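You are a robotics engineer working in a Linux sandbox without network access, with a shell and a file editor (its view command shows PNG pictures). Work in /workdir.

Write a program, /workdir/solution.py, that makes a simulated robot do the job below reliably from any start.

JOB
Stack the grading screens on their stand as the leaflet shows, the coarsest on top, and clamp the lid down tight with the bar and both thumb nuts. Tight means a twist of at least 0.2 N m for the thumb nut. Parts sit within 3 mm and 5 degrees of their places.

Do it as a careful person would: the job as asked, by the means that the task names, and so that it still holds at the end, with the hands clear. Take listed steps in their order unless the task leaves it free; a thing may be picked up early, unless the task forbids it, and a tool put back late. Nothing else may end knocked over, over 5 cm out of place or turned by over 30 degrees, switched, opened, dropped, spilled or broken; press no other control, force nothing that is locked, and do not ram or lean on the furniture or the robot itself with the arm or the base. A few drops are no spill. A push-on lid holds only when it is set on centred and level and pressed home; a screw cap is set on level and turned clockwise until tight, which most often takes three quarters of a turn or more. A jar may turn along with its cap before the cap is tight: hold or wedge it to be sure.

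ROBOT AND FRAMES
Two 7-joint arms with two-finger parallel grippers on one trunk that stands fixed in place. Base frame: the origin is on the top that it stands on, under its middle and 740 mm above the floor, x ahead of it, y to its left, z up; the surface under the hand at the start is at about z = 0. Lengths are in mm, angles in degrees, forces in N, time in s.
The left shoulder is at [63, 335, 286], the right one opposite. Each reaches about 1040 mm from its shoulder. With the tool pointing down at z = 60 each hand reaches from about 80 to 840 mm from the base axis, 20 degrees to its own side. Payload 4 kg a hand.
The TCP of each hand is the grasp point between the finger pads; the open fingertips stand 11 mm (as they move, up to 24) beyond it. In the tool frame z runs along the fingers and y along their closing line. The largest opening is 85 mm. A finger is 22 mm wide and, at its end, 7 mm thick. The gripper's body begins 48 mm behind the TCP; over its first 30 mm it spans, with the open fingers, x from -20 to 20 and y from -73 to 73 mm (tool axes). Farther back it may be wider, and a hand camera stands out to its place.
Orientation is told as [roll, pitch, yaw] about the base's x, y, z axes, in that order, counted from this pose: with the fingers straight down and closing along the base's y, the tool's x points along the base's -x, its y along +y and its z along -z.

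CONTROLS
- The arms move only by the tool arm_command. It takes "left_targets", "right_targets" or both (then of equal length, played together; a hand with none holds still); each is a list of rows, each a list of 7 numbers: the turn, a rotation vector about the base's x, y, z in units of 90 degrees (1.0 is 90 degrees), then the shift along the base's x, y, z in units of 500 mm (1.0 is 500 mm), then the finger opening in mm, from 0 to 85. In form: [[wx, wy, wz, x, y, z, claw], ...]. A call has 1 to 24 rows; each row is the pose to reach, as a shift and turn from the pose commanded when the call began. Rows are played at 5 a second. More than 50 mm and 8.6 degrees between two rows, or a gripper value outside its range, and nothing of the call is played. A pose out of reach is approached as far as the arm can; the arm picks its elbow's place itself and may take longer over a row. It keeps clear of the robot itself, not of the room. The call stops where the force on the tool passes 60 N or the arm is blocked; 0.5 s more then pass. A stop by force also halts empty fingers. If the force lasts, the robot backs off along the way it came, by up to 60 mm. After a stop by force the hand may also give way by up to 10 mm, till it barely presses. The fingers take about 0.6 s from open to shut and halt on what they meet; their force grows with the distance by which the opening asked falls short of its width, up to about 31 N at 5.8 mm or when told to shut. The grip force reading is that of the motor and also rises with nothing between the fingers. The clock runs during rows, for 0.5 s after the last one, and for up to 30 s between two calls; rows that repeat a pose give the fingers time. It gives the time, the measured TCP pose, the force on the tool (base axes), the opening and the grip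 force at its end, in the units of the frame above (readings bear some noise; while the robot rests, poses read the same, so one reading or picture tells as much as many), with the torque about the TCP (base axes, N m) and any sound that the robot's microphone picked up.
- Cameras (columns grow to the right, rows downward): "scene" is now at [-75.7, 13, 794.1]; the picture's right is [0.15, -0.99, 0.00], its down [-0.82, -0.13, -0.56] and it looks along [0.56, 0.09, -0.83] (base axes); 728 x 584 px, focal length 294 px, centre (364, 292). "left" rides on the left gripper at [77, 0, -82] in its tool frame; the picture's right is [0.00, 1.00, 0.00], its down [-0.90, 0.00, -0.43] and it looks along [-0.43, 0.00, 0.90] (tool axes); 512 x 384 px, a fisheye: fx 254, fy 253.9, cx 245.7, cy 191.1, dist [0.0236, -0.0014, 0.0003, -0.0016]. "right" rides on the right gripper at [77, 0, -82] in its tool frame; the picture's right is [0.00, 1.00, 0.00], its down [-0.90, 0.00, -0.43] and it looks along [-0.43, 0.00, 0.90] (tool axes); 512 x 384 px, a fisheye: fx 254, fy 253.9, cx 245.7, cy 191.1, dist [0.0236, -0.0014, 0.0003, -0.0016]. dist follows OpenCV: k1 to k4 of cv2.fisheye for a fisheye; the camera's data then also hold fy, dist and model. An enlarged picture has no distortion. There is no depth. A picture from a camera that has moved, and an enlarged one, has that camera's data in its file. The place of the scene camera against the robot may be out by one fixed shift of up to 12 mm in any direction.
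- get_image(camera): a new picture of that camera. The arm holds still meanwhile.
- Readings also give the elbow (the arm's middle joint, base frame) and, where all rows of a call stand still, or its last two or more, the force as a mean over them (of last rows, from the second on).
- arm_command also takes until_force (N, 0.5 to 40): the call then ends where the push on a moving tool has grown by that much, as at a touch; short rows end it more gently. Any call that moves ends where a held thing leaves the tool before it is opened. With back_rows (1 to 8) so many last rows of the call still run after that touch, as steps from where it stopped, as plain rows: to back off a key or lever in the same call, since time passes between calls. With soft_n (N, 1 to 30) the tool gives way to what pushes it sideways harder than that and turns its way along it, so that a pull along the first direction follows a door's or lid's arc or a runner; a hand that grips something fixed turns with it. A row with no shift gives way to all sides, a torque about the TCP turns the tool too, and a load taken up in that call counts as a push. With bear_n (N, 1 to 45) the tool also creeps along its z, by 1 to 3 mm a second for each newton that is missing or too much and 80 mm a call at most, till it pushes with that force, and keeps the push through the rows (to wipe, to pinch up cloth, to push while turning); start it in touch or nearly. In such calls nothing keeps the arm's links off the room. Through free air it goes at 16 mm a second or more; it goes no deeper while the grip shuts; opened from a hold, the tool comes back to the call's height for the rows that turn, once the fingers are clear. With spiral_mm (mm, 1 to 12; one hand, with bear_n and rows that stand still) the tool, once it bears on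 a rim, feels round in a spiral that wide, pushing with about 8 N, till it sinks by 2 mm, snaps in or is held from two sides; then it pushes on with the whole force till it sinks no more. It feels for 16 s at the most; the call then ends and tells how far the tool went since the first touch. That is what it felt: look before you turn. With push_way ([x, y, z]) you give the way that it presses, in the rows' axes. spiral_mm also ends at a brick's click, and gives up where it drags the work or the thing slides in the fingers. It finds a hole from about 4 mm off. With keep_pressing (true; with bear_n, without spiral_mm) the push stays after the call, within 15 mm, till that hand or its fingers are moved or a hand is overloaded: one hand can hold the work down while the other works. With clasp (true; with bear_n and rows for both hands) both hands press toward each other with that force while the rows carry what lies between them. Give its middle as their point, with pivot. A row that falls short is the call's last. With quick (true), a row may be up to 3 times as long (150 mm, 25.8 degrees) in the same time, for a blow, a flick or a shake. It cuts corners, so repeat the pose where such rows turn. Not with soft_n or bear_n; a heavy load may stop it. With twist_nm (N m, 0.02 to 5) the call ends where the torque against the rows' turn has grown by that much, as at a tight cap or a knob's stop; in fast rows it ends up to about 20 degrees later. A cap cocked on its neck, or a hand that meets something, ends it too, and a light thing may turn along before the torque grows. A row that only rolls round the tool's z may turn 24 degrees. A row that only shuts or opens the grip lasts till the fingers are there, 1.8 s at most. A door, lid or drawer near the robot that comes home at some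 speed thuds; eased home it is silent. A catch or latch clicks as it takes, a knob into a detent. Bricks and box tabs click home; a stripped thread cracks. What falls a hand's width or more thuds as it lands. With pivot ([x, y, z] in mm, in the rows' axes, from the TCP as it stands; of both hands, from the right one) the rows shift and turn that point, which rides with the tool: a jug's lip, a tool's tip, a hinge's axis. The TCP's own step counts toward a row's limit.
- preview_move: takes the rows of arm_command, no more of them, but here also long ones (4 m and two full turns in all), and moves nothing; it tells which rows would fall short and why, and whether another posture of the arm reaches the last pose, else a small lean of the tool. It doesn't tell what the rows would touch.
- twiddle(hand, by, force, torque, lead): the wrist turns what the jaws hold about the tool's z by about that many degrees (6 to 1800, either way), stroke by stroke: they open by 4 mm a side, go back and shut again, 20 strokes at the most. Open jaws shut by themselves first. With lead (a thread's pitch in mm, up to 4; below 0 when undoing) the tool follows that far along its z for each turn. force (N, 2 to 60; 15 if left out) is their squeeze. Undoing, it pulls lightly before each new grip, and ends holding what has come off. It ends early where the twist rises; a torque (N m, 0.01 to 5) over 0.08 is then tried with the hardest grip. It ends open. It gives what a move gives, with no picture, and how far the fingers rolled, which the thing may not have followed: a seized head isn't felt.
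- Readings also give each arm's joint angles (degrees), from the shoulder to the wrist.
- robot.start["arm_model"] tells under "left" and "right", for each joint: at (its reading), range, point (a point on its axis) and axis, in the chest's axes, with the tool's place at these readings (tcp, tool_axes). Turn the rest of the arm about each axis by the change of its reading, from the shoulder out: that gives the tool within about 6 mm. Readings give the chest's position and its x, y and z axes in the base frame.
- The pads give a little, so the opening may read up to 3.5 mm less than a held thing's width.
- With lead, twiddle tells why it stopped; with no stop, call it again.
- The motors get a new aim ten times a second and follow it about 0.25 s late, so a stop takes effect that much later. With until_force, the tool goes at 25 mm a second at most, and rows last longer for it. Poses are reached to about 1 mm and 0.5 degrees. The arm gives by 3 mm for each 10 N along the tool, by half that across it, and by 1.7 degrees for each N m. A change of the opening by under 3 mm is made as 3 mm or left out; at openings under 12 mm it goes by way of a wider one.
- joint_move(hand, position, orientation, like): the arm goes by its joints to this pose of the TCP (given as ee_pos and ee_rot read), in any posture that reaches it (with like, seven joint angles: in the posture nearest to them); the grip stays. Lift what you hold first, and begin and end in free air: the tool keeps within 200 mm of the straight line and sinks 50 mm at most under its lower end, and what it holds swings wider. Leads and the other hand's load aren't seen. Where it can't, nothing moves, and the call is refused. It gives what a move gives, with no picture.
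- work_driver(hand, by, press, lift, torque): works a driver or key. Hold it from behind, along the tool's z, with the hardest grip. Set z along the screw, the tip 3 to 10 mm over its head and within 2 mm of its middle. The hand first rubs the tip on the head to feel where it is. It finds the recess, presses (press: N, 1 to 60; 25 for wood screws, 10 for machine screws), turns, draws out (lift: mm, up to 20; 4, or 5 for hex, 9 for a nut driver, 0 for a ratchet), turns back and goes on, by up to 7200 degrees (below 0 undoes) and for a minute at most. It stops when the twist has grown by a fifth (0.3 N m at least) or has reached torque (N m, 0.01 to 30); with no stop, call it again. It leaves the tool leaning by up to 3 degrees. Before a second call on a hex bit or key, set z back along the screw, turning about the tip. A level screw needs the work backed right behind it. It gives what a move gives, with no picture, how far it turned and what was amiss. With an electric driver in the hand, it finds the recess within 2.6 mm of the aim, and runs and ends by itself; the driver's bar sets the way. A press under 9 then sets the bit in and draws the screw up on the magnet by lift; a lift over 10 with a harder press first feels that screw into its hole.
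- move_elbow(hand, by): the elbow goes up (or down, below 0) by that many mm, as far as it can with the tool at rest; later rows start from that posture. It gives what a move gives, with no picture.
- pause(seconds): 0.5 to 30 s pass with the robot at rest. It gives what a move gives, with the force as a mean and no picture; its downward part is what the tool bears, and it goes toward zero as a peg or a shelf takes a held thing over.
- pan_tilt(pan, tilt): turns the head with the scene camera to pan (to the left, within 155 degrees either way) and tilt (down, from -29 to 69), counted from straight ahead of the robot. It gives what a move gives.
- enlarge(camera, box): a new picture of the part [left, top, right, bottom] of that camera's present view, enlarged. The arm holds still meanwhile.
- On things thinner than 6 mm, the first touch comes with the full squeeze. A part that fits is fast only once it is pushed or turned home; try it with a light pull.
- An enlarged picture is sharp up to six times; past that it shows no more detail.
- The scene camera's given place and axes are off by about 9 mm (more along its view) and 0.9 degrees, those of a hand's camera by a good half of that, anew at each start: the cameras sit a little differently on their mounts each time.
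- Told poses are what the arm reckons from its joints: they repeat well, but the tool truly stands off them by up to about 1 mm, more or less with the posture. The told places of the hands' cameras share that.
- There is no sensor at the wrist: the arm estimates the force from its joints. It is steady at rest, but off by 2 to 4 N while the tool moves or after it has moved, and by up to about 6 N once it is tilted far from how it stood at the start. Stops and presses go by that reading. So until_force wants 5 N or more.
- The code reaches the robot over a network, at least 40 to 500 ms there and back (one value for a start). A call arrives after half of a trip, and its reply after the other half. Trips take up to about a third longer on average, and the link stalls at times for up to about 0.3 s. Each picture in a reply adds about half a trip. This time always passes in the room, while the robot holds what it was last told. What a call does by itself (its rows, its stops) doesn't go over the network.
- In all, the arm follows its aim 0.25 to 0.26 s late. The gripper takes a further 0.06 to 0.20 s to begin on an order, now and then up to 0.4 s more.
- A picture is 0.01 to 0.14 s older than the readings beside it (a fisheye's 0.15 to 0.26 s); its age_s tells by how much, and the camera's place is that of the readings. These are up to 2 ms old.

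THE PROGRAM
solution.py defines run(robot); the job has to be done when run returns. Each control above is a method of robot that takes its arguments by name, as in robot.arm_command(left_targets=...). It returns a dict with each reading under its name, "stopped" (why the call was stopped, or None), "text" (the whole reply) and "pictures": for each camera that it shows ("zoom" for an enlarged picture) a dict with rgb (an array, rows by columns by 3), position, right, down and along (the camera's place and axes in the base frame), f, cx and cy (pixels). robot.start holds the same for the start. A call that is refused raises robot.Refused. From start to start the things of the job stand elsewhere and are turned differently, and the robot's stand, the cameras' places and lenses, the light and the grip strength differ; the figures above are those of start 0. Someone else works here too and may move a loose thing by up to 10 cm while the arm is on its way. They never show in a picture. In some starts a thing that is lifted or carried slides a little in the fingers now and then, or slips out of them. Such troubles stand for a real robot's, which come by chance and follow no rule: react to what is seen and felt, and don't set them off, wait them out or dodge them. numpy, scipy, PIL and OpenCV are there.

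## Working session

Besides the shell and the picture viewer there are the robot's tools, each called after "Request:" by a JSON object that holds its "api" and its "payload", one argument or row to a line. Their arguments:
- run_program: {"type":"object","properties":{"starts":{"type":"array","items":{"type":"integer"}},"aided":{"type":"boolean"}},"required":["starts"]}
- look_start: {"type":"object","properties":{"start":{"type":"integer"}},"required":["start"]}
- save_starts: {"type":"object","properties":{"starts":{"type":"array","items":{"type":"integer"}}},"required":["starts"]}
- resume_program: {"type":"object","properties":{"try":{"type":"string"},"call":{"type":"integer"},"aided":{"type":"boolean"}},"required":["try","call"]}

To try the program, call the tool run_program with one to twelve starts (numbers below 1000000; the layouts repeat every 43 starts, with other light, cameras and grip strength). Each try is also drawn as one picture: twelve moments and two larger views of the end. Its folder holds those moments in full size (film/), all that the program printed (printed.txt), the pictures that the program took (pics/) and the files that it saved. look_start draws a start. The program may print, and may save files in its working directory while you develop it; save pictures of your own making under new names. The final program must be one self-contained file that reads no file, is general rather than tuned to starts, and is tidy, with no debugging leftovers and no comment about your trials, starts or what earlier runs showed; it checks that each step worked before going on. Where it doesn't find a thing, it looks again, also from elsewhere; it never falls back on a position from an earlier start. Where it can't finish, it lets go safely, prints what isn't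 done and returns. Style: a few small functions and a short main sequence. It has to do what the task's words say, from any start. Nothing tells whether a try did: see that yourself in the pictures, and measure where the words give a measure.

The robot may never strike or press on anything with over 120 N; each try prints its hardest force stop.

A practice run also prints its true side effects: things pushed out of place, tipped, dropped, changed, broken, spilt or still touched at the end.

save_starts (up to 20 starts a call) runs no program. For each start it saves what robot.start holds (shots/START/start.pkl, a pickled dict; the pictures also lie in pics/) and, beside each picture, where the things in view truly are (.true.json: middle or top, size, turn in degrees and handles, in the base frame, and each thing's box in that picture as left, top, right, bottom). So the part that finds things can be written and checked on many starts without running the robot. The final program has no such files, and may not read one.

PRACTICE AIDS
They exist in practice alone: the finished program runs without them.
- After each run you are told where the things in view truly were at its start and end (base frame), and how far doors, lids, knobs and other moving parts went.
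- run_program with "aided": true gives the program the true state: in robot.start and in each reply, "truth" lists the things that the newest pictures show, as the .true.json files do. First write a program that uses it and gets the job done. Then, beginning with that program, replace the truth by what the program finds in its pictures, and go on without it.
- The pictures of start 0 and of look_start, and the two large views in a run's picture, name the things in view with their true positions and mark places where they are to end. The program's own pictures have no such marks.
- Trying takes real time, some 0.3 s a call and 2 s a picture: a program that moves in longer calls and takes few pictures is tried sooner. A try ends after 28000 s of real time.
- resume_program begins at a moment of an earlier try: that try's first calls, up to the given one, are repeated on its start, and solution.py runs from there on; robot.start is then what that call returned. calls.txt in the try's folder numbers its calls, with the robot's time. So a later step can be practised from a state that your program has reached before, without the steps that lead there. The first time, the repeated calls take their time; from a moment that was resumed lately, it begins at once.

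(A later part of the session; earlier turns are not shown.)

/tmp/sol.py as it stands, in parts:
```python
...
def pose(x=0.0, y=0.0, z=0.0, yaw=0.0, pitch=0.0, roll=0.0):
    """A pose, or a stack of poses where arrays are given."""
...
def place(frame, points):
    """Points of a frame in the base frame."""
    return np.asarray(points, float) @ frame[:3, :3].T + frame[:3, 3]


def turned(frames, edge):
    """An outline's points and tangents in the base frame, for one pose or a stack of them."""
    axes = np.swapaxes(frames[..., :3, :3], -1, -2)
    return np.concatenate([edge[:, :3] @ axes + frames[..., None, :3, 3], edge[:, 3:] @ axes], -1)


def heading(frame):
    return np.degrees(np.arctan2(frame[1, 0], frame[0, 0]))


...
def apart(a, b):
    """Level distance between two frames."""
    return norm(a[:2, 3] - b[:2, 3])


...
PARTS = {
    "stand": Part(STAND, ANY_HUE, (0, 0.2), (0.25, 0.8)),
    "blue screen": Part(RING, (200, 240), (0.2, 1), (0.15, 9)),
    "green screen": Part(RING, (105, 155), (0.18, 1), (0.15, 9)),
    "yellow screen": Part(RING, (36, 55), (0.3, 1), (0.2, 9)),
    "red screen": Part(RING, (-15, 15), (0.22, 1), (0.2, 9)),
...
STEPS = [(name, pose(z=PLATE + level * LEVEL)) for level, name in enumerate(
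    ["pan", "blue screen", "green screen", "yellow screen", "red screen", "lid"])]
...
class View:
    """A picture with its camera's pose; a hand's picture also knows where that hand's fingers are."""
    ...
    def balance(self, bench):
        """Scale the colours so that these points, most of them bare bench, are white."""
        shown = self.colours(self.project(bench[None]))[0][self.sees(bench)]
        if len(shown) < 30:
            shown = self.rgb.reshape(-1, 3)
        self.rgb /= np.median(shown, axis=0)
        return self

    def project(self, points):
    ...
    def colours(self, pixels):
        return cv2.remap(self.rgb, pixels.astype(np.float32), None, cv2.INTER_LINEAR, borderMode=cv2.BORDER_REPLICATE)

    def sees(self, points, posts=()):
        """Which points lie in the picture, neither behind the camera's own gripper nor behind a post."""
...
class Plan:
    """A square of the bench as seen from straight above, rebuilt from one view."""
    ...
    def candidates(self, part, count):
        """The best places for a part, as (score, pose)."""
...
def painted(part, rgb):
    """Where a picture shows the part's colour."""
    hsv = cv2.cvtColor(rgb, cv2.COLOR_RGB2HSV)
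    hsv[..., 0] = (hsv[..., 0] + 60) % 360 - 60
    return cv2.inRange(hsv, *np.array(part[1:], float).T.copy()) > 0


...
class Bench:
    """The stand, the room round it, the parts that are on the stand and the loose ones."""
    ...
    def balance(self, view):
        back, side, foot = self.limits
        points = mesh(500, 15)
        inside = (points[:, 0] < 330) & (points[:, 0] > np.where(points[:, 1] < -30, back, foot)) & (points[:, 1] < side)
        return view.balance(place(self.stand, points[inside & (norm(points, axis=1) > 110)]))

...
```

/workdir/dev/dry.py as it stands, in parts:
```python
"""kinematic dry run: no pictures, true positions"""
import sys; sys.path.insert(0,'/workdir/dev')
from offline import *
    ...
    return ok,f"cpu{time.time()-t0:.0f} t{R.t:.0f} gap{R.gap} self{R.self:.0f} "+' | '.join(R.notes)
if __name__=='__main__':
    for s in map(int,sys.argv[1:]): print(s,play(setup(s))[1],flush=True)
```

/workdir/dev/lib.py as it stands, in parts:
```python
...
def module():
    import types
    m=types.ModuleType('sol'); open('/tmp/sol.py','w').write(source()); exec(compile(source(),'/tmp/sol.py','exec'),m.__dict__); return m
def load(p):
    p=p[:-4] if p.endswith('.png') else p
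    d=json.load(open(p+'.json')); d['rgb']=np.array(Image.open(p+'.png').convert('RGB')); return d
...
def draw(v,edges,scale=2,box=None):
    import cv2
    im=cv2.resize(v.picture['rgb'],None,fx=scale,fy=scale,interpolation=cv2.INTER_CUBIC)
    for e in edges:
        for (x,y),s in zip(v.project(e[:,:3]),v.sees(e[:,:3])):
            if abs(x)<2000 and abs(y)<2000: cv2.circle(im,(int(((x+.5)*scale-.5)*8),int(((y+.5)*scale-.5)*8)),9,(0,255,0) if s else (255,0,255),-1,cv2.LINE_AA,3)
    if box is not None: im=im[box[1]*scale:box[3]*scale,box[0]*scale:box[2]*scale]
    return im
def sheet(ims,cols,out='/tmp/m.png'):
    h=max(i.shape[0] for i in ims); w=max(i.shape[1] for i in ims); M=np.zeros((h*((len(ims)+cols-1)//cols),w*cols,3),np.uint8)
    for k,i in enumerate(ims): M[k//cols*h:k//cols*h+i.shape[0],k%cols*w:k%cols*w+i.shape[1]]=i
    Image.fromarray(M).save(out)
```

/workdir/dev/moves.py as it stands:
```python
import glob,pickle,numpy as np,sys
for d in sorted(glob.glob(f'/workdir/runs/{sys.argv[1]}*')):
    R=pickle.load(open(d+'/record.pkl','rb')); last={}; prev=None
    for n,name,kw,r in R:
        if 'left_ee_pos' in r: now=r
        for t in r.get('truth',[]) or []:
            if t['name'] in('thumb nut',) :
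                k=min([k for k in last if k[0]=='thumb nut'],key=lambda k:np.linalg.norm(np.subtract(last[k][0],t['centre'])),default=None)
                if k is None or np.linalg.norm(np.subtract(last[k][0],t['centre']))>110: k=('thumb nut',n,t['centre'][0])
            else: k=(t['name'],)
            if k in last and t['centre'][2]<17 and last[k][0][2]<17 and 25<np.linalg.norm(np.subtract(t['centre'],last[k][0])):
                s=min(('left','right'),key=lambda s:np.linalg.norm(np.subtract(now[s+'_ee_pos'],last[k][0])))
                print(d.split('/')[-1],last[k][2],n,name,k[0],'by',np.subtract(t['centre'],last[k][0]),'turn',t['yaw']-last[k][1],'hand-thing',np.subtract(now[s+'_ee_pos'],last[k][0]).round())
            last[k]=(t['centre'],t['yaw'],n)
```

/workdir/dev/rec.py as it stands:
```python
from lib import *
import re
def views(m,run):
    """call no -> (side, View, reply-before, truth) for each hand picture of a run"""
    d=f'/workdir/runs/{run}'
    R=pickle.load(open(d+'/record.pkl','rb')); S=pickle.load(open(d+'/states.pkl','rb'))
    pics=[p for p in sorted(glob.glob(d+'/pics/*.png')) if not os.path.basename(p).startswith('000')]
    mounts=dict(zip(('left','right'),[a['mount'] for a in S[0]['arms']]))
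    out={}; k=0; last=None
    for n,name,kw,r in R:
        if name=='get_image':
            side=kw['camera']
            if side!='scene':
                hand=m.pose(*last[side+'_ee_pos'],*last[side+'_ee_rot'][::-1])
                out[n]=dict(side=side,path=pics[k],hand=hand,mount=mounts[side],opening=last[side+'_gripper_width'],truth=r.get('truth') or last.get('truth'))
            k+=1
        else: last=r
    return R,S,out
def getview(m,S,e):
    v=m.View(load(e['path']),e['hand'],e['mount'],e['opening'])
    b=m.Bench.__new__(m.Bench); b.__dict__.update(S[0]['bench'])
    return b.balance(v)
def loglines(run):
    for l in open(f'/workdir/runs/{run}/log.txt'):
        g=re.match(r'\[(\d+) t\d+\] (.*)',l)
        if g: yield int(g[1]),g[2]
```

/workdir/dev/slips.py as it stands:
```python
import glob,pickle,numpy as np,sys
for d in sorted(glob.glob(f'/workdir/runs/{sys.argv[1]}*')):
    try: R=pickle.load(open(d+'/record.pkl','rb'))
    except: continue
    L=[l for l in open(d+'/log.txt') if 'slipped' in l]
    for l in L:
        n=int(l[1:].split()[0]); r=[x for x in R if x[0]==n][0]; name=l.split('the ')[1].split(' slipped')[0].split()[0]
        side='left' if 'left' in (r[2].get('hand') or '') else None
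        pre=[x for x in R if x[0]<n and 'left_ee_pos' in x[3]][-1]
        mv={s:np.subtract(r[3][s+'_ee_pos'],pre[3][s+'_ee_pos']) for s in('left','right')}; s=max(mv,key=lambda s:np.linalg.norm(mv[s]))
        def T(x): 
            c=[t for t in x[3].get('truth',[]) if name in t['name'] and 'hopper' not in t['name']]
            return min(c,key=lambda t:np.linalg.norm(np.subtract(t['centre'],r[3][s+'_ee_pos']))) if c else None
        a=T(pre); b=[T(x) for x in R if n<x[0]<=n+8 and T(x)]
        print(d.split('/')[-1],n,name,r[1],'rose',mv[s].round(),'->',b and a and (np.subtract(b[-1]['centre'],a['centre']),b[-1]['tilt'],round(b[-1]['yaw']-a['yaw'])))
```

Request:
{"api": "run_program", "payload": {
  "starts": [43,44,45,46,48,51,52,53,54,56,57,58],
  "aided": true
}}

```text
start 43: the program ran to its end; ended at 960 s after 325 calls; force stops 0; side effects: none; picture: runs/024_start43/film.png
truly, at the start (base frame, mm): catch pan middle [454.0, -210.0, 16.0], turned -90.0 degrees; blue grading screen middle [175.0, 154.0, 16.0], turned -38.0 degrees; green grading screen middle [230.0, -327.0, 16.0], turned 34.0 degrees; yellow grading screen middle [484.0, 148.0, 16.0], turned 12.0 degrees; red grading screen middle [196.0, -110.0, 16.0], turned 151.0 degrees; screen lid middle [244.0, 337.0, 12.0], turned -163.0 degrees; clamp bar middle [479.0, -45.0, 7.0], turned 92.0 degrees; thumb nut middle [354.0, 248.0, 7.0], turned 69.0 degrees; thumb nut middle [442.0, -401.0, 7.0], turned 24.0 degrees; grading leaflet middle [640.0, -250.0, 133.0], turned -90.0 degrees
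truly, at the end (base frame, mm): catch pan middle [329.0, -10.0, 32.0], turned -90.0 degrees; blue grading screen middle [329.0, -10.0, 58.0], turned -90.0 degrees; green grading screen middle [329.0, -10.0, 84.0], turned -90.0 degrees; yellow grading screen middle [329.0, -10.0, 110.0], turned -90.0 degrees; red grading screen middle [330.0, -10.0, 136.0], turned -90.0 degrees; screen lid middle [346.0, -9.0, 158.0], turned -117.0 degrees; clamp bar middle [346.0, -10.0, 177.0], turned 90.0 degrees; thumb nut middle [346.0, 64.0, 191.0], turned -50.0 degrees; thumb nut middle [346.0, -84.0, 191.0], turned 31.0 degrees; grading leaflet middle [640.0, -250.0, 133.0], turned -90.0 degrees; scrap tray middle [306.0, 490.0, 11.0], turned -90.0 degrees
[98 t218] MISHAP green screen: the green screen slipped out of the fingers

start 44: the program ran to its end; ended at 1062 s after 327 calls; force stops 0; side effects: none; picture: runs/024_start44/film.png
truly, at the start (base frame, mm): catch pan middle [458.0, -221.0, 16.0], turned -93.0 degrees; blue grading screen middle [319.0, 195.0, 16.0], turned 66.0 degrees; green grading screen middle [302.0, -377.0, 16.0], turned 95.0 degrees; yellow grading screen middle [642.0, 70.0, 16.0], turned -137.0 degrees; red grading screen middle [219.0, -195.0, 16.0], turned 62.0 degrees; screen lid middle [311.0, 350.0, 12.0], turned -175.0 degrees; clamp bar middle [171.0, 28.0, 7.0], turned -47.0 degrees; thumb nut middle [450.0, 125.0, 7.0], turned -28.0 degrees; thumb nut middle [423.0, -314.0, 7.0], turned 44.0 degrees; grading leaflet middle [640.0, -250.0, 133.0], turned -90.0 degrees
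truly, at the end (base frame, mm): catch pan middle [328.0, -10.0, 32.0], turned -90.0 degrees; blue grading screen middle [328.0, -10.0, 58.0], turned -90.0 degrees; green grading screen middle [328.0, -10.0, 84.0], turned -90.0 degrees; yellow grading screen middle [329.0, -10.0, 110.0], turned -90.0 degrees; red grading screen middle [329.0, -10.0, 136.0], turned -90.0 degrees; screen lid middle [346.0, -11.0, 158.0], turned -10.0 degrees; clamp bar middle [346.0, -10.0, 177.0], turned -90.0 degrees; thumb nut middle [346.0, 64.0, 191.0], turned -117.0 degrees; thumb nut middle [346.0, -84.0, 191.0], turned 84.0 degrees; grading leaflet middle [640.0, -250.0, 133.0], turned -90.0 degrees; scrap tray middle [306.0, 490.0, 11.0], turned -90.0 degrees
[150 t344] MISHAP red screen: the red screen slipped out of the fingers

start 45: the program ran to its end; ended at 975 s after 301 calls; force stops 0; side effects: none; picture: runs/024_start45/film.png
truly, at the start (base frame, mm): catch pan middle [746.0, -395.0, 16.0], turned -52.0 degrees; blue grading screen middle [340.0, -367.0, 16.0], turned 141.0 degrees; green grading screen middle [638.0, -679.0, 16.0], turned 14.0 degrees; yellow grading screen middle [443.0, -71.0, 16.0], turned 0.0 degrees; red grading screen middle [466.0, -532.0, 16.0], turned -131.0 degrees; screen lid middle [208.0, -190.0, 12.0], turned -53.0 degrees; clamp bar middle [634.0, -168.0, 7.0], turned 26.0 degrees; thumb nut middle [339.0, 31.0, 7.0], turned -160.0 degrees; thumb nut middle [873.0, -498.0, 7.0], turned 133.0 degrees; worn ring burr middle [407.0, 223.0, 11.0], turned -45.0 degrees
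truly, at the end (base frame, mm): catch pan middle [522.0, -340.0, 32.0], turned -45.0 degrees; blue grading screen middle [522.0, -341.0, 58.0], turned -45.0 degrees; green grading screen middle [522.0, -340.0, 84.0], turned -45.0 degrees; yellow grading screen middle [522.0, -341.0, 110.0], turned -45.0 degrees; red grading screen middle [523.0, -341.0, 136.0], turned -45.0 degrees; screen lid middle [534.0, -328.0, 158.0], turned -82.0 degrees; clamp bar middle [535.0, -328.0, 177.0], turned -45.0 degrees; thumb nut middle [482.0, -276.0, 191.0], turned -17.0 degrees; thumb nut middle [587.0, -380.0, 191.0], turned 62.0 degrees; grading leaflet middle [912.0, -290.0, 133.0], turned -45.0 degrees
[212 t457] MISHAP nut: the nut slipped out of the fingers

start 46: the program ran to its end; ended at 943 s after 302 calls; force stops 0; side effects: none; picture: runs/024_start46/film.png
truly, at the start (base frame, mm): catch pan middle [741.0, -392.0, 16.0], turned -33.0 degrees; blue grading screen middle [392.0, -213.0, 16.0], turned -53.0 degrees; green grading screen middle [680.0, -742.0, 16.0], turned 99.0 degrees; yellow grading screen middle [567.0, -31.0, 16.0], turned 148.0 degrees; red grading screen middle [493.0, -533.0, 16.0], turned 39.0 degrees; screen lid middle [218.0, -175.0, 12.0], turned -95.0 degrees; clamp bar middle [506.0, -152.0, 7.0], turned -39.0 degrees; thumb nut middle [369.0, -377.0, 7.0], turned 45.0 degrees; thumb nut middle [590.0, -499.0, 7.0], turned 39.0 degrees; worn ring burr middle [407.0, 223.0, 11.0], turned -45.0 degrees; scrap tray middle [153.0, -3.0, 11.0], turned -45.0 degrees
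truly, at the end (base frame, mm): catch pan middle [523.0, -340.0, 32.0], turned -45.0 degrees; blue grading screen middle [522.0, -341.0, 58.0], turned -45.0 degrees; green grading screen middle [522.0, -341.0, 84.0], turned -45.0 degrees; yellow grading screen middle [522.0, -341.0, 110.0], turned -45.0 degrees; red grading screen middle [522.0, -340.0, 136.0], turned -45.0 degrees; screen lid middle [535.0, -328.0, 158.0], turned -65.0 degrees; clamp bar middle [535.0, -329.0, 177.0], turned -45.0 degrees; thumb nut middle [587.0, -380.0, 191.0], turned 129.0 degrees; thumb nut middle [482.0, -276.0, 191.0], turned -44.0 degrees; grading leaflet middle [915.0, -287.0, 133.0], turned -46.0 degrees
[29 t81] MISHAP pan: the pan slipped out of the fingers

start 48: the program ran to its end; ended at 1025 s after 301 calls; force stops 0; side effects: none; picture: runs/024_start48/film.png
truly, at the start (base frame, mm): catch pan middle [459.0, -145.0, 16.0], turned -90.0 degrees; blue grading screen middle [191.0, 34.0, 16.0], turned 177.0 degrees; green grading screen middle [258.0, -312.0, 16.0], turned -117.0 degrees; yellow grading screen middle [520.0, 324.0, 16.0], turned -149.0 degrees; red grading screen middle [190.0, -124.0, 16.0], turned -98.0 degrees; screen lid middle [350.0, 372.0, 12.0], turned -89.0 degrees; clamp bar middle [483.0, 24.0, 7.0], turned 72.0 degrees; thumb nut middle [484.0, 195.0, 7.0], turned 156.0 degrees; thumb nut middle [388.0, -333.0, 7.0], turned 53.0 degrees; grading leaflet middle [643.0, -195.0, 133.0], turned -89.0 degrees
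truly, at the end (base frame, mm): catch pan middle [329.0, 40.0, 32.0], turned -90.0 degrees; blue grading screen middle [328.0, 40.0, 58.0], turned -90.0 degrees; green grading screen middle [329.0, 40.0, 84.0], turned -90.0 degrees; yellow grading screen middle [329.0, 40.0, 110.0], turned -90.0 degrees; red grading screen middle [330.0, 40.0, 136.0], turned -90.0 degrees; screen lid middle [346.0, 40.0, 158.0], turned -59.0 degrees; clamp bar middle [345.0, 40.0, 177.0], turned 90.0 degrees; thumb nut middle [346.0, 114.0, 191.0], turned 70.0 degrees; thumb nut middle [346.0, -34.0, 191.0], turned 49.0 degrees; grading leaflet middle [643.0, -195.0, 133.0], turned -89.0 degrees; scrap tray middle [306.0, 540.0, 11.0], turned -90.0 degrees

start 51: the program ran to its end; ended at 1147 s after 347 calls; force stops 0; side effects: none; picture: runs/024_start51/film.png
truly, at the start (base frame, mm): catch pan middle [408.0, -195.0, 16.0], turned -90.0 degrees; blue grading screen middle [176.0, 165.0, 16.0], turned 5.0 degrees; green grading screen middle [239.0, -278.0, 16.0], turned 112.0 degrees; yellow grading screen middle [486.0, 204.0, 16.0], turned -67.0 degrees; red grading screen middle [148.0, -63.0, 16.0], turned 159.0 degrees; screen lid middle [198.0, 389.0, 12.0], turned -98.0 degrees; clamp bar middle [508.0, 63.0, 7.0], turned 170.0 degrees; thumb nut middle [335.0, 367.0, 7.0], turned -104.0 degrees; thumb nut middle [284.0, -99.0, 7.0], turned 176.0 degrees; grading leaflet middle [597.0, -208.0, 133.0], turned -91.0 degrees
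truly, at the end (base frame, mm): catch pan middle [278.0, 40.0, 32.0], turned -90.0 degrees; blue grading screen middle [278.0, 40.0, 58.0], turned -90.0 degrees; green grading screen middle [278.0, 40.0, 84.0], turned -90.0 degrees; yellow grading screen middle [279.0, 40.0, 110.0], turned -90.0 degrees; red grading screen middle [279.0, 40.0, 136.0], turned -90.0 degrees; screen lid middle [296.0, 40.0, 158.0], turned -174.0 degrees; clamp bar middle [295.0, 40.0, 177.0], turned 90.0 degrees; thumb nut middle [296.0, -34.0, 191.0], turned -48.0 degrees; thumb nut middle [296.0, 114.0, 191.0], turned -59.0 degrees; grading leaflet middle [597.0, -208.0, 133.0], turned -91.0 degrees
[172 t413] MISHAP lid: the fingers missed the lid

start 52: the program ran to its end; ended at 958 s after 321 calls; force stops 0; side effects: none; picture: runs/024_start52/film.png
truly, at the start (base frame, mm): catch pan middle [436.0, -189.0, 16.0], turned -90.0 degrees; blue grading screen middle [226.0, 157.0, 16.0], turned 8.0 degrees; green grading screen middle [335.0, -366.0, 16.0], turned 44.0 degrees; yellow grading screen middle [483.0, 267.0, 16.0], turned -98.0 degrees; red grading screen middle [139.0, -65.0, 16.0], turned -18.0 degrees; screen lid middle [223.0, 325.0, 12.0], turned 13.0 degrees; clamp bar middle [505.0, 134.0, 7.0], turned -177.0 degrees; thumb nut middle [363.0, 220.0, 7.0], turned 71.0 degrees; thumb nut middle [469.0, -82.0, 7.0], turned -136.0 degrees; grading leaflet middle [646.0, -263.0, 133.0], turned -89.0 degrees
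truly, at the end (base frame, mm): catch pan middle [329.0, -9.0, 32.0], turned -90.0 degrees; blue grading screen middle [328.0, -10.0, 58.0], turned -90.0 degrees; green grading screen middle [329.0, -10.0, 84.0], turned -90.0 degrees; yellow grading screen middle [329.0, -10.0, 110.0], turned -90.0 degrees; red grading screen middle [329.0, -10.0, 136.0], turned -89.0 degrees; screen lid middle [346.0, -10.0, 158.0], turned 28.0 degrees; clamp bar middle [346.0, -9.0, 177.0], turned 90.0 degrees; thumb nut middle [346.0, -84.0, 191.0], turned 58.0 degrees; thumb nut middle [346.0, 64.0, 191.0], turned 0.0 degrees; grading leaflet middle [646.0, -263.0, 133.0], turned -89.0 degrees
[265 t692] MISHAP nut: the fingers missed the nut
[271 t699] MISHAP nut: the nut isn't where it was

start 53: the program ran to its end; ended at 1102 s after 331 calls; force stops 0; side effects: none; picture: runs/024_start53/film.png
truly, at the start (base frame, mm): catch pan middle [403.0, -160.0, 16.0], turned -95.0 degrees; blue grading screen middle [127.0, 124.0, 16.0], turned 142.0 degrees; green grading screen middle [229.0, -317.0, 16.0], turned -69.0 degrees; yellow grading screen middle [503.0, 236.0, 16.0], turned 64.0 degrees; red grading screen middle [174.0, -135.0, 16.0], turned -106.0 degrees; screen lid middle [374.0, 400.0, 12.0], turned -173.0 degrees; clamp bar middle [510.0, 74.0, 7.0], turned 165.0 degrees; thumb nut middle [311.0, 232.0, 7.0], turned -7.0 degrees; thumb nut middle [423.0, -386.0, 7.0], turned 129.0 degrees; grading leaflet middle [595.0, -195.0, 133.0], turned -89.0 degrees
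truly, at the end (base frame, mm): catch pan middle [278.0, 40.0, 32.0], turned -90.0 degrees; blue grading screen middle [278.0, 40.0, 58.0], turned -90.0 degrees; green grading screen middle [279.0, 40.0, 84.0], turned -90.0 degrees; yellow grading screen middle [279.0, 40.0, 110.0], turned -90.0 degrees; red grading screen middle [279.0, 40.0, 136.0], turned -90.0 degrees; screen lid middle [297.0, 40.0, 158.0], turned 158.0 degrees; clamp bar middle [296.0, 39.0, 177.0], turned -91.0 degrees; thumb nut middle [296.0, 114.0, 191.0], turned 57.0 degrees; thumb nut middle [296.0, -34.0, 191.0], turned -5.0 degrees; scrap tray middle [256.0, 540.0, 11.0], turned -90.0 degrees; grading leaflet middle [595.0, -195.0, 133.0], turned -89.0 degrees; hopper lid middle [416.0, 680.0, 14.0], turned -90.0 degrees; burr nut middle [226.0, 720.0, 7.0], turned -90.0 degrees
[100 t268] MISHAP green screen: the green screen slipped out of the fingers

start 54: the program ran to its end; ended at 1088 s after 354 calls; force stops 0; side effects: none; picture: runs/024_start54/film.png
truly, at the start (base frame, mm): catch pan middle [459.0, -195.0, 16.0], turned -90.0 degrees; blue grading screen middle [281.0, 168.0, 16.0], turned -96.0 degrees; green grading screen middle [229.0, -307.0, 16.0], turned -51.0 degrees; yellow grading screen middle [523.0, 222.0, 16.0], turned 41.0 degrees; red grading screen middle [183.0, -72.0, 16.0], turned -106.0 degrees; screen lid middle [254.0, 311.0, 12.0], turned -89.0 degrees; clamp bar middle [534.0, 32.0, 7.0], turned -18.0 degrees; thumb nut middle [399.0, 181.0, 7.0], turned -73.0 degrees; thumb nut middle [326.0, -141.0, 7.0], turned -141.0 degrees; grading leaflet middle [640.0, -250.0, 133.0], turned -90.0 degrees
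truly, at the end (base frame, mm): catch pan middle [329.0, -10.0, 32.0], turned -90.0 degrees; blue grading screen middle [328.0, -10.0, 58.0], turned -90.0 degrees; green grading screen middle [328.0, -10.0, 84.0], turned -90.0 degrees; yellow grading screen middle [328.0, -10.0, 110.0], turned -90.0 degrees; red grading screen middle [329.0, -10.0, 136.0], turned -90.0 degrees; screen lid middle [346.0, -9.0, 158.0], turned -119.0 degrees; clamp bar middle [346.0, -10.0, 177.0], turned -90.0 degrees; thumb nut middle [346.0, -84.0, 191.0], turned -140.0 degrees; thumb nut middle [346.0, 64.0, 191.0], turned -94.0 degrees; grading leaflet middle [640.0, -250.0, 133.0], turned -90.0 degrees
[147 t338] MISHAP red screen: the red screen slipped out of the fingers
[157 t356] MISHAP red screen: the red screen slipped out of the fingers
[167 t373] MISHAP red screen: the red screen slipped out of the fingers

start 56: the program ran to its end; ended at 1901 s after 798 calls; force stops 0; side effects: none; picture: runs/024_start56/film.png
truly, at the start (base frame, mm): catch pan middle [453.0, -212.0, 16.0], turned -94.0 degrees; blue grading screen middle [216.0, 124.0, 16.0], turned -56.0 degrees; green grading screen middle [214.0, -344.0, 16.0], turned 21.0 degrees; yellow grading screen middle [477.0, 200.0, 16.0], turned 71.0 degrees; red grading screen middle [151.0, -88.0, 16.0], turned 150.0 degrees; screen lid middle [211.0, 331.0, 12.0], turned 39.0 degrees; clamp bar middle [472.0, -1.0, 7.0], turned -90.0 degrees; thumb nut middle [410.0, 362.0, 7.0], turned -22.0 degrees; thumb nut middle [431.0, -395.0, 7.0], turned -146.0 degrees; grading leaflet middle [642.0, -250.0, 133.0], turned -91.0 degrees
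truly, at the end (base frame, mm): catch pan middle [328.0, -10.0, 32.0], turned -90.0 degrees; blue grading screen middle [328.0, -10.0, 58.0], turned -90.0 degrees; green grading screen middle [328.0, -10.0, 84.0], turned -90.0 degrees; yellow grading screen middle [329.0, -10.0, 110.0], turned -90.0 degrees; red grading screen middle [151.0, -88.0, 16.0], turned 150.0 degrees; screen lid middle [211.0, 331.0, 12.0], turned 39.0 degrees; clamp bar middle [472.0, -1.0, 7.0], turned -90.0 degrees; thumb nut middle [410.0, 362.0, 7.0], turned -22.0 degrees; thumb nut middle [431.0, -395.0, 7.0], turned -146.0 degrees; scrap tray middle [306.0, 490.0, 11.0], turned -90.0 degrees; burr nut middle [276.0, 670.0, 7.0], turned -90.0 degrees
[71 t164] MISHAP blue screen: the fingers missed the blue screen
[77 t171] MISHAP blue screen: the blue screen isn't where it was
[164 t356] MISHAP yellow screen: the yellow screen doesn't sit on the stand
[208 t446] MISHAP yellow screen: no yellow screen is to be seen
[250 t551] MISHAP yellow screen: no yellow screen is to be seen
[292 t656] MISHAP yellow screen: no yellow screen is to be seen
[334 t760] MISHAP yellow screen: no yellow screen is to be seen
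[376 t864] MISHAP yellow screen: no yellow screen is to be seen
[418 t967] MISHAP yellow screen: no yellow screen is to be seen
[460 t1072] MISHAP yellow screen: no yellow screen is to be seen
[502 t1176] MISHAP yellow screen: no yellow screen is to be seen
[544 t1280] MISHAP yellow screen: no yellow screen is to be seen
[586 t1383] MISHAP yellow screen: no yellow screen is to be seen
[628 t1486] MISHAP yellow screen: no yellow screen is to be seen
[670 t1589] MISHAP yellow screen: no yellow screen is to be seen
[712 t1693] MISHAP yellow screen: no yellow screen is to be seen
[754 t1795] MISHAP yellow screen: no yellow screen is to be seen
[796 t1898] MISHAP yellow screen: no yellow screen is to be seen
Not done: yellow screen, red screen, lid, bar, nut, nut, because no yellow screen is to be seen.

start 57: the program ran to its end; ended at 1033 s after 322 calls; force stops 0; side effects: none; picture: runs/024_start57/film.png
truly, at the start (base frame, mm): catch pan middle [427.0, -275.0, 16.0], turned 9.0 degrees; blue grading screen middle [268.0, 191.0, 16.0], turned 85.0 degrees; green grading screen middle [268.0, -325.0, 16.0], turned 157.0 degrees; yellow grading screen middle [526.0, 211.0, 16.0], turned -27.0 degrees; red grading screen middle [161.0, -4.0, 16.0], turned -153.0 degrees; screen lid middle [305.0, 335.0, 12.0], turned 103.0 degrees; clamp bar middle [473.0, -64.0, 7.0], turned -97.0 degrees; thumb nut middle [408.0, 148.0, 7.0], turned 171.0 degrees; thumb nut middle [319.0, -158.0, 7.0], turned 103.0 degrees; grading leaflet middle [620.0, -246.0, 133.0], turned -91.0 degrees
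truly, at the end (base frame, mm): catch pan middle [329.0, -10.0, 32.0], turned -90.0 degrees; blue grading screen middle [328.0, -10.0, 58.0], turned -90.0 degrees; green grading screen middle [329.0, -10.0, 84.0], turned -90.0 degrees; yellow grading screen middle [328.0, -10.0, 110.0], turned -90.0 degrees; red grading screen middle [328.0, -10.0, 136.0], turned -90.0 degrees; screen lid middle [346.0, -10.0, 158.0], turned 73.0 degrees; clamp bar middle [346.0, -10.0, 177.0], turned -90.0 degrees; thumb nut middle [346.0, -84.0, 191.0], turned -136.0 degrees; thumb nut middle [346.0, 64.0, 191.0], turned -106.0 degrees; grading leaflet middle [620.0, -246.0, 133.0], turned -91.0 degrees

start 58: the program ran to its end; ended at 1046 s after 318 calls; force stops 0; side effects: none; picture: runs/024_start58/film.png
truly, at the start (base frame, mm): catch pan middle [745.0, -379.0, 16.0], turned -45.0 degrees; blue grading screen middle [340.0, -390.0, 16.0], turned -108.0 degrees; green grading screen middle [647.0, -660.0, 16.0], turned 93.0 degrees; yellow grading screen middle [513.0, -2.0, 16.0], turned -59.0 degrees; red grading screen middle [469.0, -506.0, 16.0], turned 131.0 degrees; screen lid middle [272.0, -123.0, 12.0], turned 129.0 degrees; clamp bar middle [595.0, -218.0, 7.0], turned 151.0 degrees; thumb nut middle [261.0, -288.0, 7.0], turned 13.0 degrees; thumb nut middle [815.0, -557.0, 7.0], turned -5.0 degrees; worn ring burr middle [407.0, 223.0, 11.0], turned -45.0 degrees
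truly, at the end (base frame, mm): catch pan middle [523.0, -340.0, 32.0], turned -45.0 degrees; blue grading screen middle [523.0, -340.0, 58.0], turned -45.0 degrees; green grading screen middle [522.0, -341.0, 84.0], turned -45.0 degrees; yellow grading screen middle [522.0, -341.0, 110.0], turned -45.0 degrees; red grading screen middle [522.0, -341.0, 136.0], turned -45.0 degrees; screen lid middle [534.0, -328.0, 158.0], turned 99.0 degrees; clamp bar middle [535.0, -328.0, 177.0], turned 135.0 degrees; thumb nut middle [482.0, -276.0, 191.0], turned 93.0 degrees; thumb nut middle [587.0, -380.0, 191.0], turned 17.0 degrees; worn cone burr middle [365.0, 266.0, 11.0], turned -45.0 degrees; worn ring burr middle [407.0, 223.0, 11.0], turned -45.0 degrees; grinder leaflet middle [169.0, 452.0, 133.0], turned -45.0 degrees; grading leaflet middle [912.0, -290.0, 133.0], turned -45.0 degrees; hopper lid middle [167.0, 209.0, 14.0], turned -45.0 degrees
```

```bash
cd /workdir; python dev/sumup.py 024; python dev/slips.py 024; python dev/moves.py 024
```

```text
024_start43 [321 t956] cal 0.96 0.96 tight 2+2 down -1.1 1.2 insp 0.85 chk 1.3 shift 1
024_start44 [323 t1058] cal 0.95 0.97 tight 2+3 down -0.6 1.2 insp 0.82 chk 0.9 shift 0
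024_start45 [297 t970] cal 0.96 tight 2+2 down -0.8 1.2 insp 0.81 chk 0.8 shift 1 HEARD
024_start46 [298 t939] cal 0.93 tight 1+2 down -0.2 1.3 insp 0.6 chk 0.9 shift 1 HEARD
024_start48 [297 t1019] cal 0.97 0.97 tight 1+1 down -1.3 1.6 insp 0.85 chk 1.1 shift 0
024_start51 [343 t1142] cal 0.95 0.96 tight 2+2 down -0.9 1.1 insp 0.74 chk 1.1 shift 2
024_start52 [317 t954] cal 0.96 0.96 tight 2+3 down 0.1 1.4 insp 0.86 chk 1.4 shift 0
024_start53 [327 t1097] cal 0.91 0.97 tight 2+2 down 0.0 1.3 insp 0.78 chk 1.4 shift 1
024_start54 [350 t1084] cal 0.96 0.95 tight 2+2 down -0.6 1.6 insp 0.88 chk 0.7 shift 1
024_start56 [796 t1898] cal 0.94 0.96 tight 0+0 down 0.2 1.3 insp 0.8 chk 0.7 shift 0
024_start57 [318 t1029] cal 0.97 0.95 tight 2+2 down -0.5 1.6 insp 0.84 chk 1.0 shift 1
024_start58 [314 t1041] cal 0.96 tight 2+2 down -0.4 1.2 insp 0.86 chk 1.2 shift 2
024_start43 98 green arm_command rose [ 1.  0. 52.] -> (array([ 2., -2.,  0.]), 0, 0)
024_start44 150 red joint_move rose [10. 33. 43.] -> (array([ 95.,   2., -81.]), 0, 27)
024_start45 212 nut joint_move rose [-4.  8. 10.] -> (array([-10.,   8., -79.]), 0, -2)
024_start46 29 pan joint_move rose [-23.   4. 104.] -> (array([-28.,  14., -81.]), 0, -21)
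024_start53 100 green arm_command rose [ 0.  1. 69.] -> (array([-9.,  8.,  0.]), 0, -4)
024_start54 147 red arm_command rose [-0. -0. 49.] -> (array([-4.,  0.,  0.]), 0, 0)
024_start54 157 red arm_command rose [-1. -0. 68.] -> (array([-6.,  0.,  0.]), 0, 0)
024_start54 167 red arm_command rose [-1.  0. 57.] -> (array([-5., -2.,  0.]), 0, 1)
024_start51 170 171 arm_command screen lid by [  1. -71.   0.] turn -1.0 hand-thing [ 1. -2. 22.]
024_start52 263 264 arm_command thumb nut by [-3. 69.  0.] turn -3.0 hand-thing [ 0. -1. 18.]
024_start56 69 70 arm_command blue grading screen by [76. 51.  0.] turn 0.0 hand-thing [-44. -31.  12.]
```

```bash
cd /workdir; grep -n "check" runs/024_start56/log.txt | cut -c1-160; cat > /tmp/a.py <<'E'
import sys; sys.path.insert(0,'/workdir/dev')
from rec import *
import cv2
m=module(); ims=[]
def hsv(v,part,w):
    p=m.place(w,part.shape.paint[:,:3]); s=v.sees(p); c=v.colours(v.project(p[None])); h=cv2.cvtColor(c,cv2.COLOR_RGB2HSV)[0][s]; h[:,0]=(h[:,0]+60)%360-60
    return np.percentile(h,[20,50,80],axis=0).T.round(2).tolist(), m.painted(part,c)[0][s].mean().round(2)
out={}
for d in sorted(glob.glob('/workdir/runs/024_*')+glob.glob('/workdir/runs/023_*')):
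    run=os.path.basename(d); R,S,V=views(m,run)
    for n,l in loglines(run):
        if l.startswith('STEP'): step=int(l.split()[1])
        if l.startswith('check'):
            name,seat=m.STEPS[step]; e=V[n]; v=getview(m,S,e); p=list(map(float,l.split('(')[1].split(')')[0].replace('|','').split()))
            w=S[0]['arms'][e['side']=='right']['stand']@seat@m.pose(*p[:3]); h,share=hsv(v,m.PARTS[name],w); out.setdefault(name,[]).append((share,run,n,h))
            if 'False' in l: ims+=[draw(v,[m.turned(w,m.PARTS[name].shape.paint)],2),cv2.resize(np.uint8(np.clip(v.rgb*150,0,255)),None,fx=2,fy=2)]
for k,v in out.items():
    v.sort(); print(k,[x[0].item() for x in v[:6]]); print('   ',*v[0][1:]); print('   ',*v[1][1:])
sheet(ims,2)
E
python /tmp/a.py | sed 's/\([0-9]\.[0-9][0-9]\)[0-9]*/\1/g'
```

```text
12:[64 t151] check pan True (0.3 -0.3 0.1 | 0.7 -0.9 -0.1) 0.94
27:[107 t224] check blue screen True (0.6 -0.4 0.1 | 0.0 -0.5 -0.1) 0.99
35:[134 t288] check green screen True (0.5 -0.4 0.1 | -0.0 -0.4 -0.0) 0.91
45:[164 t356] check yellow screen False (0.4 -0.2 -0.1 | -0.1 -0.4 -0.0) 0.98
pan [0.93, 0.95, 0.98, 0.98, 0.98, 1.0]
    023_start2 43 [[11.49, 31.77, 202.42], [0.03, 0.04, 0.13], [1.21, 1.3, 1.48]]
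    023_start50 58 [[-9.06, 23.99, 223.95], [0.01, 0.03, 0.1], [1.23, 1.33, 1.5]]
blue screen [1.0, 1.0, 1.0, 1.0, 1.0, 1.0]
    023_start0 87 [[219.65, 220.2, 221.1], [0.5, 0.53, 0.55], [0.75, 0.86, 1.13]]
    023_start1 89 [[220.51, 221.44, 222.33], [0.46, 0.53, 0.57], [0.96, 1.13, 1.36]]
green screen [1.0, 1.0, 1.0, 1.0, 1.0, 1.0]
    023_start0 113 [[124.75, 128.17, 131.15], [0.36, 0.41, 0.43], [0.58, 0.76, 0.81]]
    023_start1 113 [[130.38, 133.28, 134.76], [0.32, 0.38, 0.43], [0.7, 0.82, 1.0]]
yellow screen [0.46, 1.0, 1.0, 1.0, 1.0, 1.0]
    024_start56 164 [[42.68, 56.59, 60.49], [0.5, 0.61, 0.67], [1.15, 1.18, 1.19]]
    023_start0 137 [[42.93, 43.81, 45.32], [0.59, 0.66, 0.7], [1.24, 1.34, 1.39]]
red screen [1.0, 1.0, 1.0, 1.0, 1.0, 1.0]
    023_start0 160 [[2.56, 3.98, 4.83], [0.53, 0.62, 0.69], [0.81, 0.99, 1.06]]
    023_start1 164 [[2.06, 3.13, 3.77], [0.52, 0.59, 0.64], [0.94, 1.12, 1.29]]
lid [1.0, 1.0, 1.0, 1.0, 1.0, 1.0]
    023_start0 186 [[29.97, 36.32, 43.41], [0.12, 0.17, 0.22], [0.13, 0.16, 0.23]]
    023_start1 189 [[13.41, 27.5, 39.97], [0.09, 0.16, 0.22], [0.1, 0.12, 0.16]]
bar [0.97, 0.97, 0.97, 0.97, 0.97, 0.97]
    023_start0 231 [[30.21, 32.24, 33.31], [0.49, 0.53, 0.56], [0.86, 1.05, 1.12]]
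    023_start1 229 [[28.49, 30.58, 32.3], [0.5, 0.51, 0.53], [0.77, 0.88, 1.13]]
nut [1.0, 1.0, 1.0, 1.0, 1.0, 1.0]
    023_start0 259 [[38.96, 40.02, 41.66], [0.71, 0.75, 0.79], [0.68, 0.83, 1.06]]
    023_start0 266 [[39.09, 40.3, 41.68], [0.71, 0.74, 0.79], [0.67, 0.85, 1.08]]
```

View /tmp/m.png

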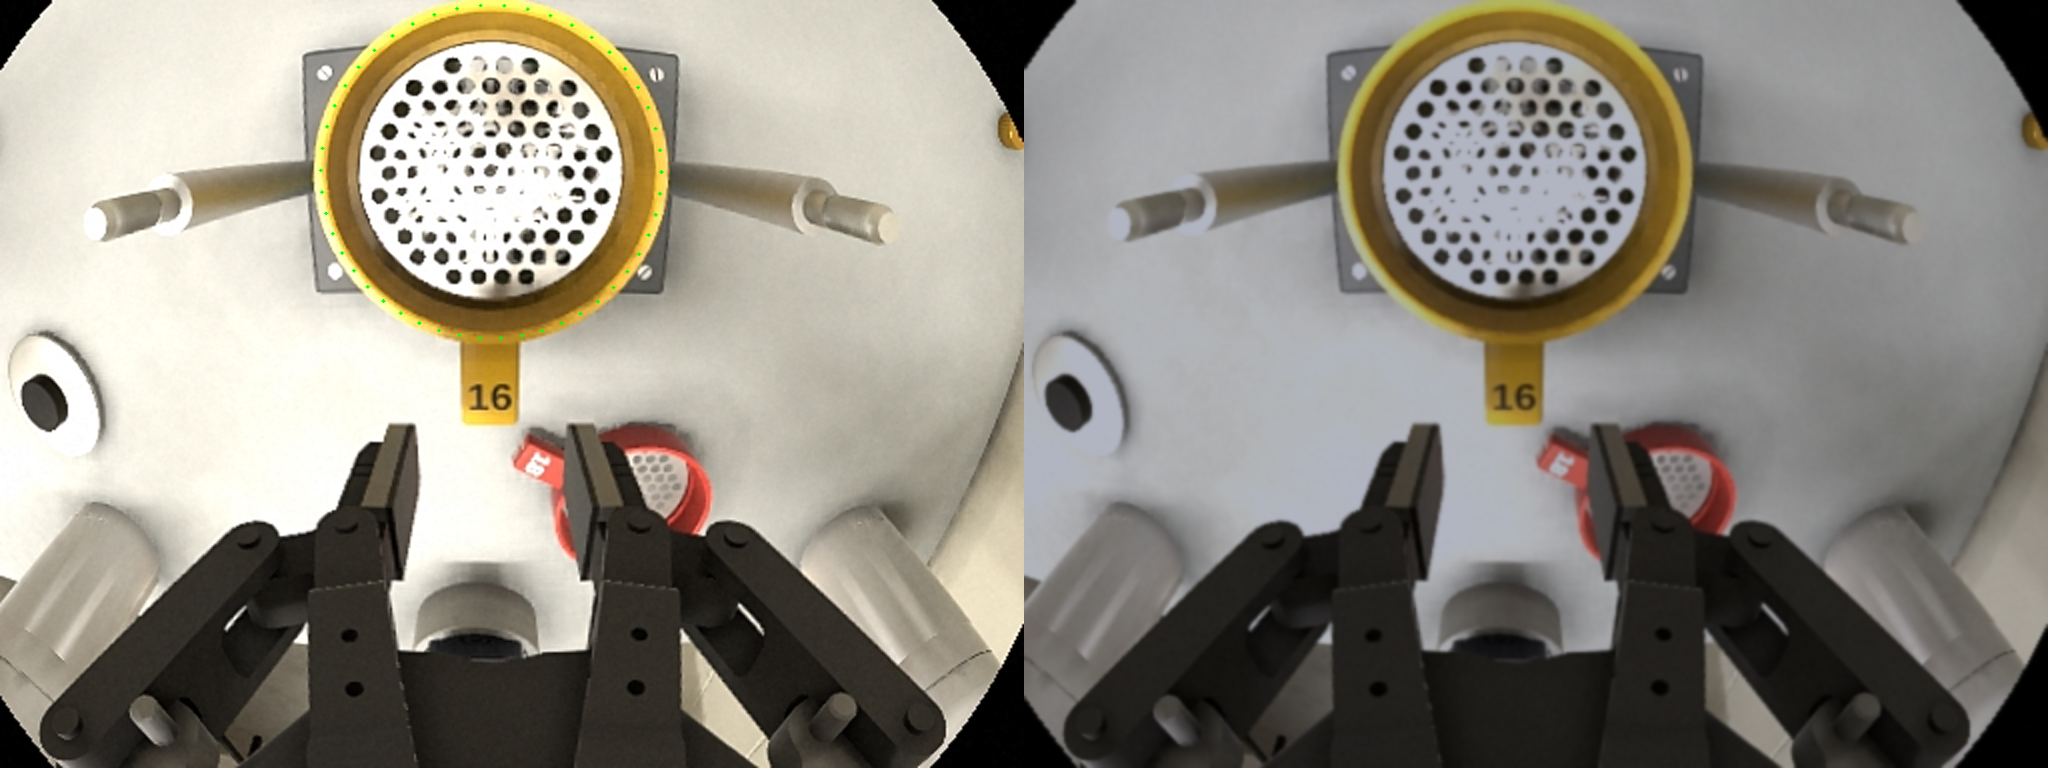

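```bash
cd /workdir; cat > dev/expose.py <<'E'
import sys; sys.path.insert(0,'/workdir/dev')
from rec import *
from multiprocessing import Pool
m=module()
def one(run):
    R,S,V=views(m,run); out=[]; b=m.Bench.__new__(m.Bench); b.__dict__.update(S[0]['bench'])
    for n,l in loglines(run):
        if l.startswith('STEP'): step=int(l.split()[1])
        if l.startswith(('inspect','check')) and (' True (' in l or 'check' in l) and 'TOPPLED' not in l:
            kind=l.split()[0]; name=l.split(' True' if ' True (' in l else ' False')[0].split(' ',1)[1]; e=V[n]; pic=load(e['path'])
            p=list(map(float,l.split('(')[1].split(')')[0].replace('|','').split()))
            w=m.pose(*p) if kind=='inspect' else S[0]['arms'][e['side']=='right']['stand']@m.STEPS[step][1]@m.pose(*p[:3])
            v=m.View(pic,e['hand'],e['mount'],e['opening']); raw=v.rgb.copy(); b.balance(v); level=float(np.median(raw[...,1]/np.maximum(v.rgb[...,1],1e-6)))
            res=[]
            for target in (level,90,230,255):
                v=b.balance(m.View({**pic,'rgb':np.clip(pic['rgb']*(target/level),0,255).round()},e['hand'],e['mount'],e['opening']))
                if kind=='inspect':
                    sc,ww=m.Plan(v,m.pose(*w[:2,3]),110,2).candidates(m.PARTS[name],1)[0]
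                    res.append(sc*(m.apart(ww,w)<8)*(name in('lid','nut') or abs((m.heading(ww)-m.heading(w)+90)%180-90)<10))
                else:
                    pts=m.place(w,m.PARTS[name].shape.paint[:,:3]); s=v.sees(pts); res.append(m.painted(m.PARTS[name],v.colours(v.project(pts[None])))[0][s].mean())
            out.append((kind,name,run,n,level,res))
    return out
if __name__=='__main__':
    runs=[os.path.basename(d) for p in sys.argv[1:] for d in glob.glob(f'/workdir/runs/{p}_*')]
    with Pool(os.cpu_count()) as P: out=sum(P.map(one,runs),[])
    print('levels',np.percentile([o[4] for o in out],[0,5,50,95,100]).round())
    pickle.dump(out,open('/tmp/expose.pkl','wb'))
    for kind in('inspect','check'):
        for name in m.PARTS:
            A=np.array([o[5] for o in out if o[:2]==(kind,name)])
            if len(A): print(kind,name,len(A),'min',A.min(0).round(2),'p10',np.percentile(A,10,axis=0).round(2),'fail',(A<0.55).sum(0))
E
nproc; time OMP_NUM_THREADS=1 python dev/expose.py 023 024
```

```text
2
levels [ 93. 119. 155. 190. 223.]
inspect blue screen 27 min [0.55 0.55 0.55 0.55] p10 [0.84 0.84 0.84 0.75] fail [1 1 1 1]
inspect green screen 29 min [0.75 0.75 0.74 0.69] p10 [0.8  0.8  0.77 0.73] fail [0 0 0 0]
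inspect yellow screen 31 min [0.61 0.66 0.39 0.  ] p10 [0.87 0.86 0.46 0.33] fail [ 0  0  9 15]
inspect red screen 29 min [0.84 0.84 0.69 0.71] p10 [0.87 0.87 0.83 0.81] fail [0 0 0 0]
inspect bar 35 min [0.73 0.73 0.24 0.  ] p10 [0.8  0.81 0.27 0.21] fail [ 0  0 11 14]
inspect lid 26 min [0.75 0.75 0.74 0.71] p10 [0.81 0.81 0.8  0.76] fail [0 0 0 0]
inspect pan 27 min [0.8  0.8  0.74 0.65] p10 [0.82 0.82 0.8  0.77] fail [0 0 0 0]
inspect nut 68 min [0.73 0.73 0.17 0.18] p10 [0.89 0.89 0.62 0.47] fail [ 0  0  5 10]
check blue screen 24 min [1.   1.   1.   0.82] p10 [1.   1.   1.   0.92] fail [0 0 0 0]
check green screen 24 min [1.   1.   1.   0.86] p10 [1.  1.  1.  0.9] fail [0 0 0 0]
check yellow screen 24 min [0.46 0.46 0.13 0.05] p10 [1.   1.   0.2  0.16] fail [ 1  1 19 21]
check red screen 23 min [1.   1.   1.   0.95] p10 [1.   1.   1.   0.98] fail [0 0 0 0]
check bar 23 min [0.97 0.96 0.6  0.46] p10 [0.97 0.97 0.64 0.49] fail [0 0 0 6]
check lid 23 min [1. 1. 1. 1.] p10 [1. 1. 1. 1.] fail [0 0 0 0]
check pan 24 min [0.93 0.93 0.93 0.9 ] p10 [0.98 0.98 0.98 0.93] fail [0 0 0 0]
check nut 140 min [1. 1. 1. 1.] p10 [1. 1. 1. 1.] fail [0 0 0 0]
real	0m32.788s
user	0m57.677s
sys	0m1.560s
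```

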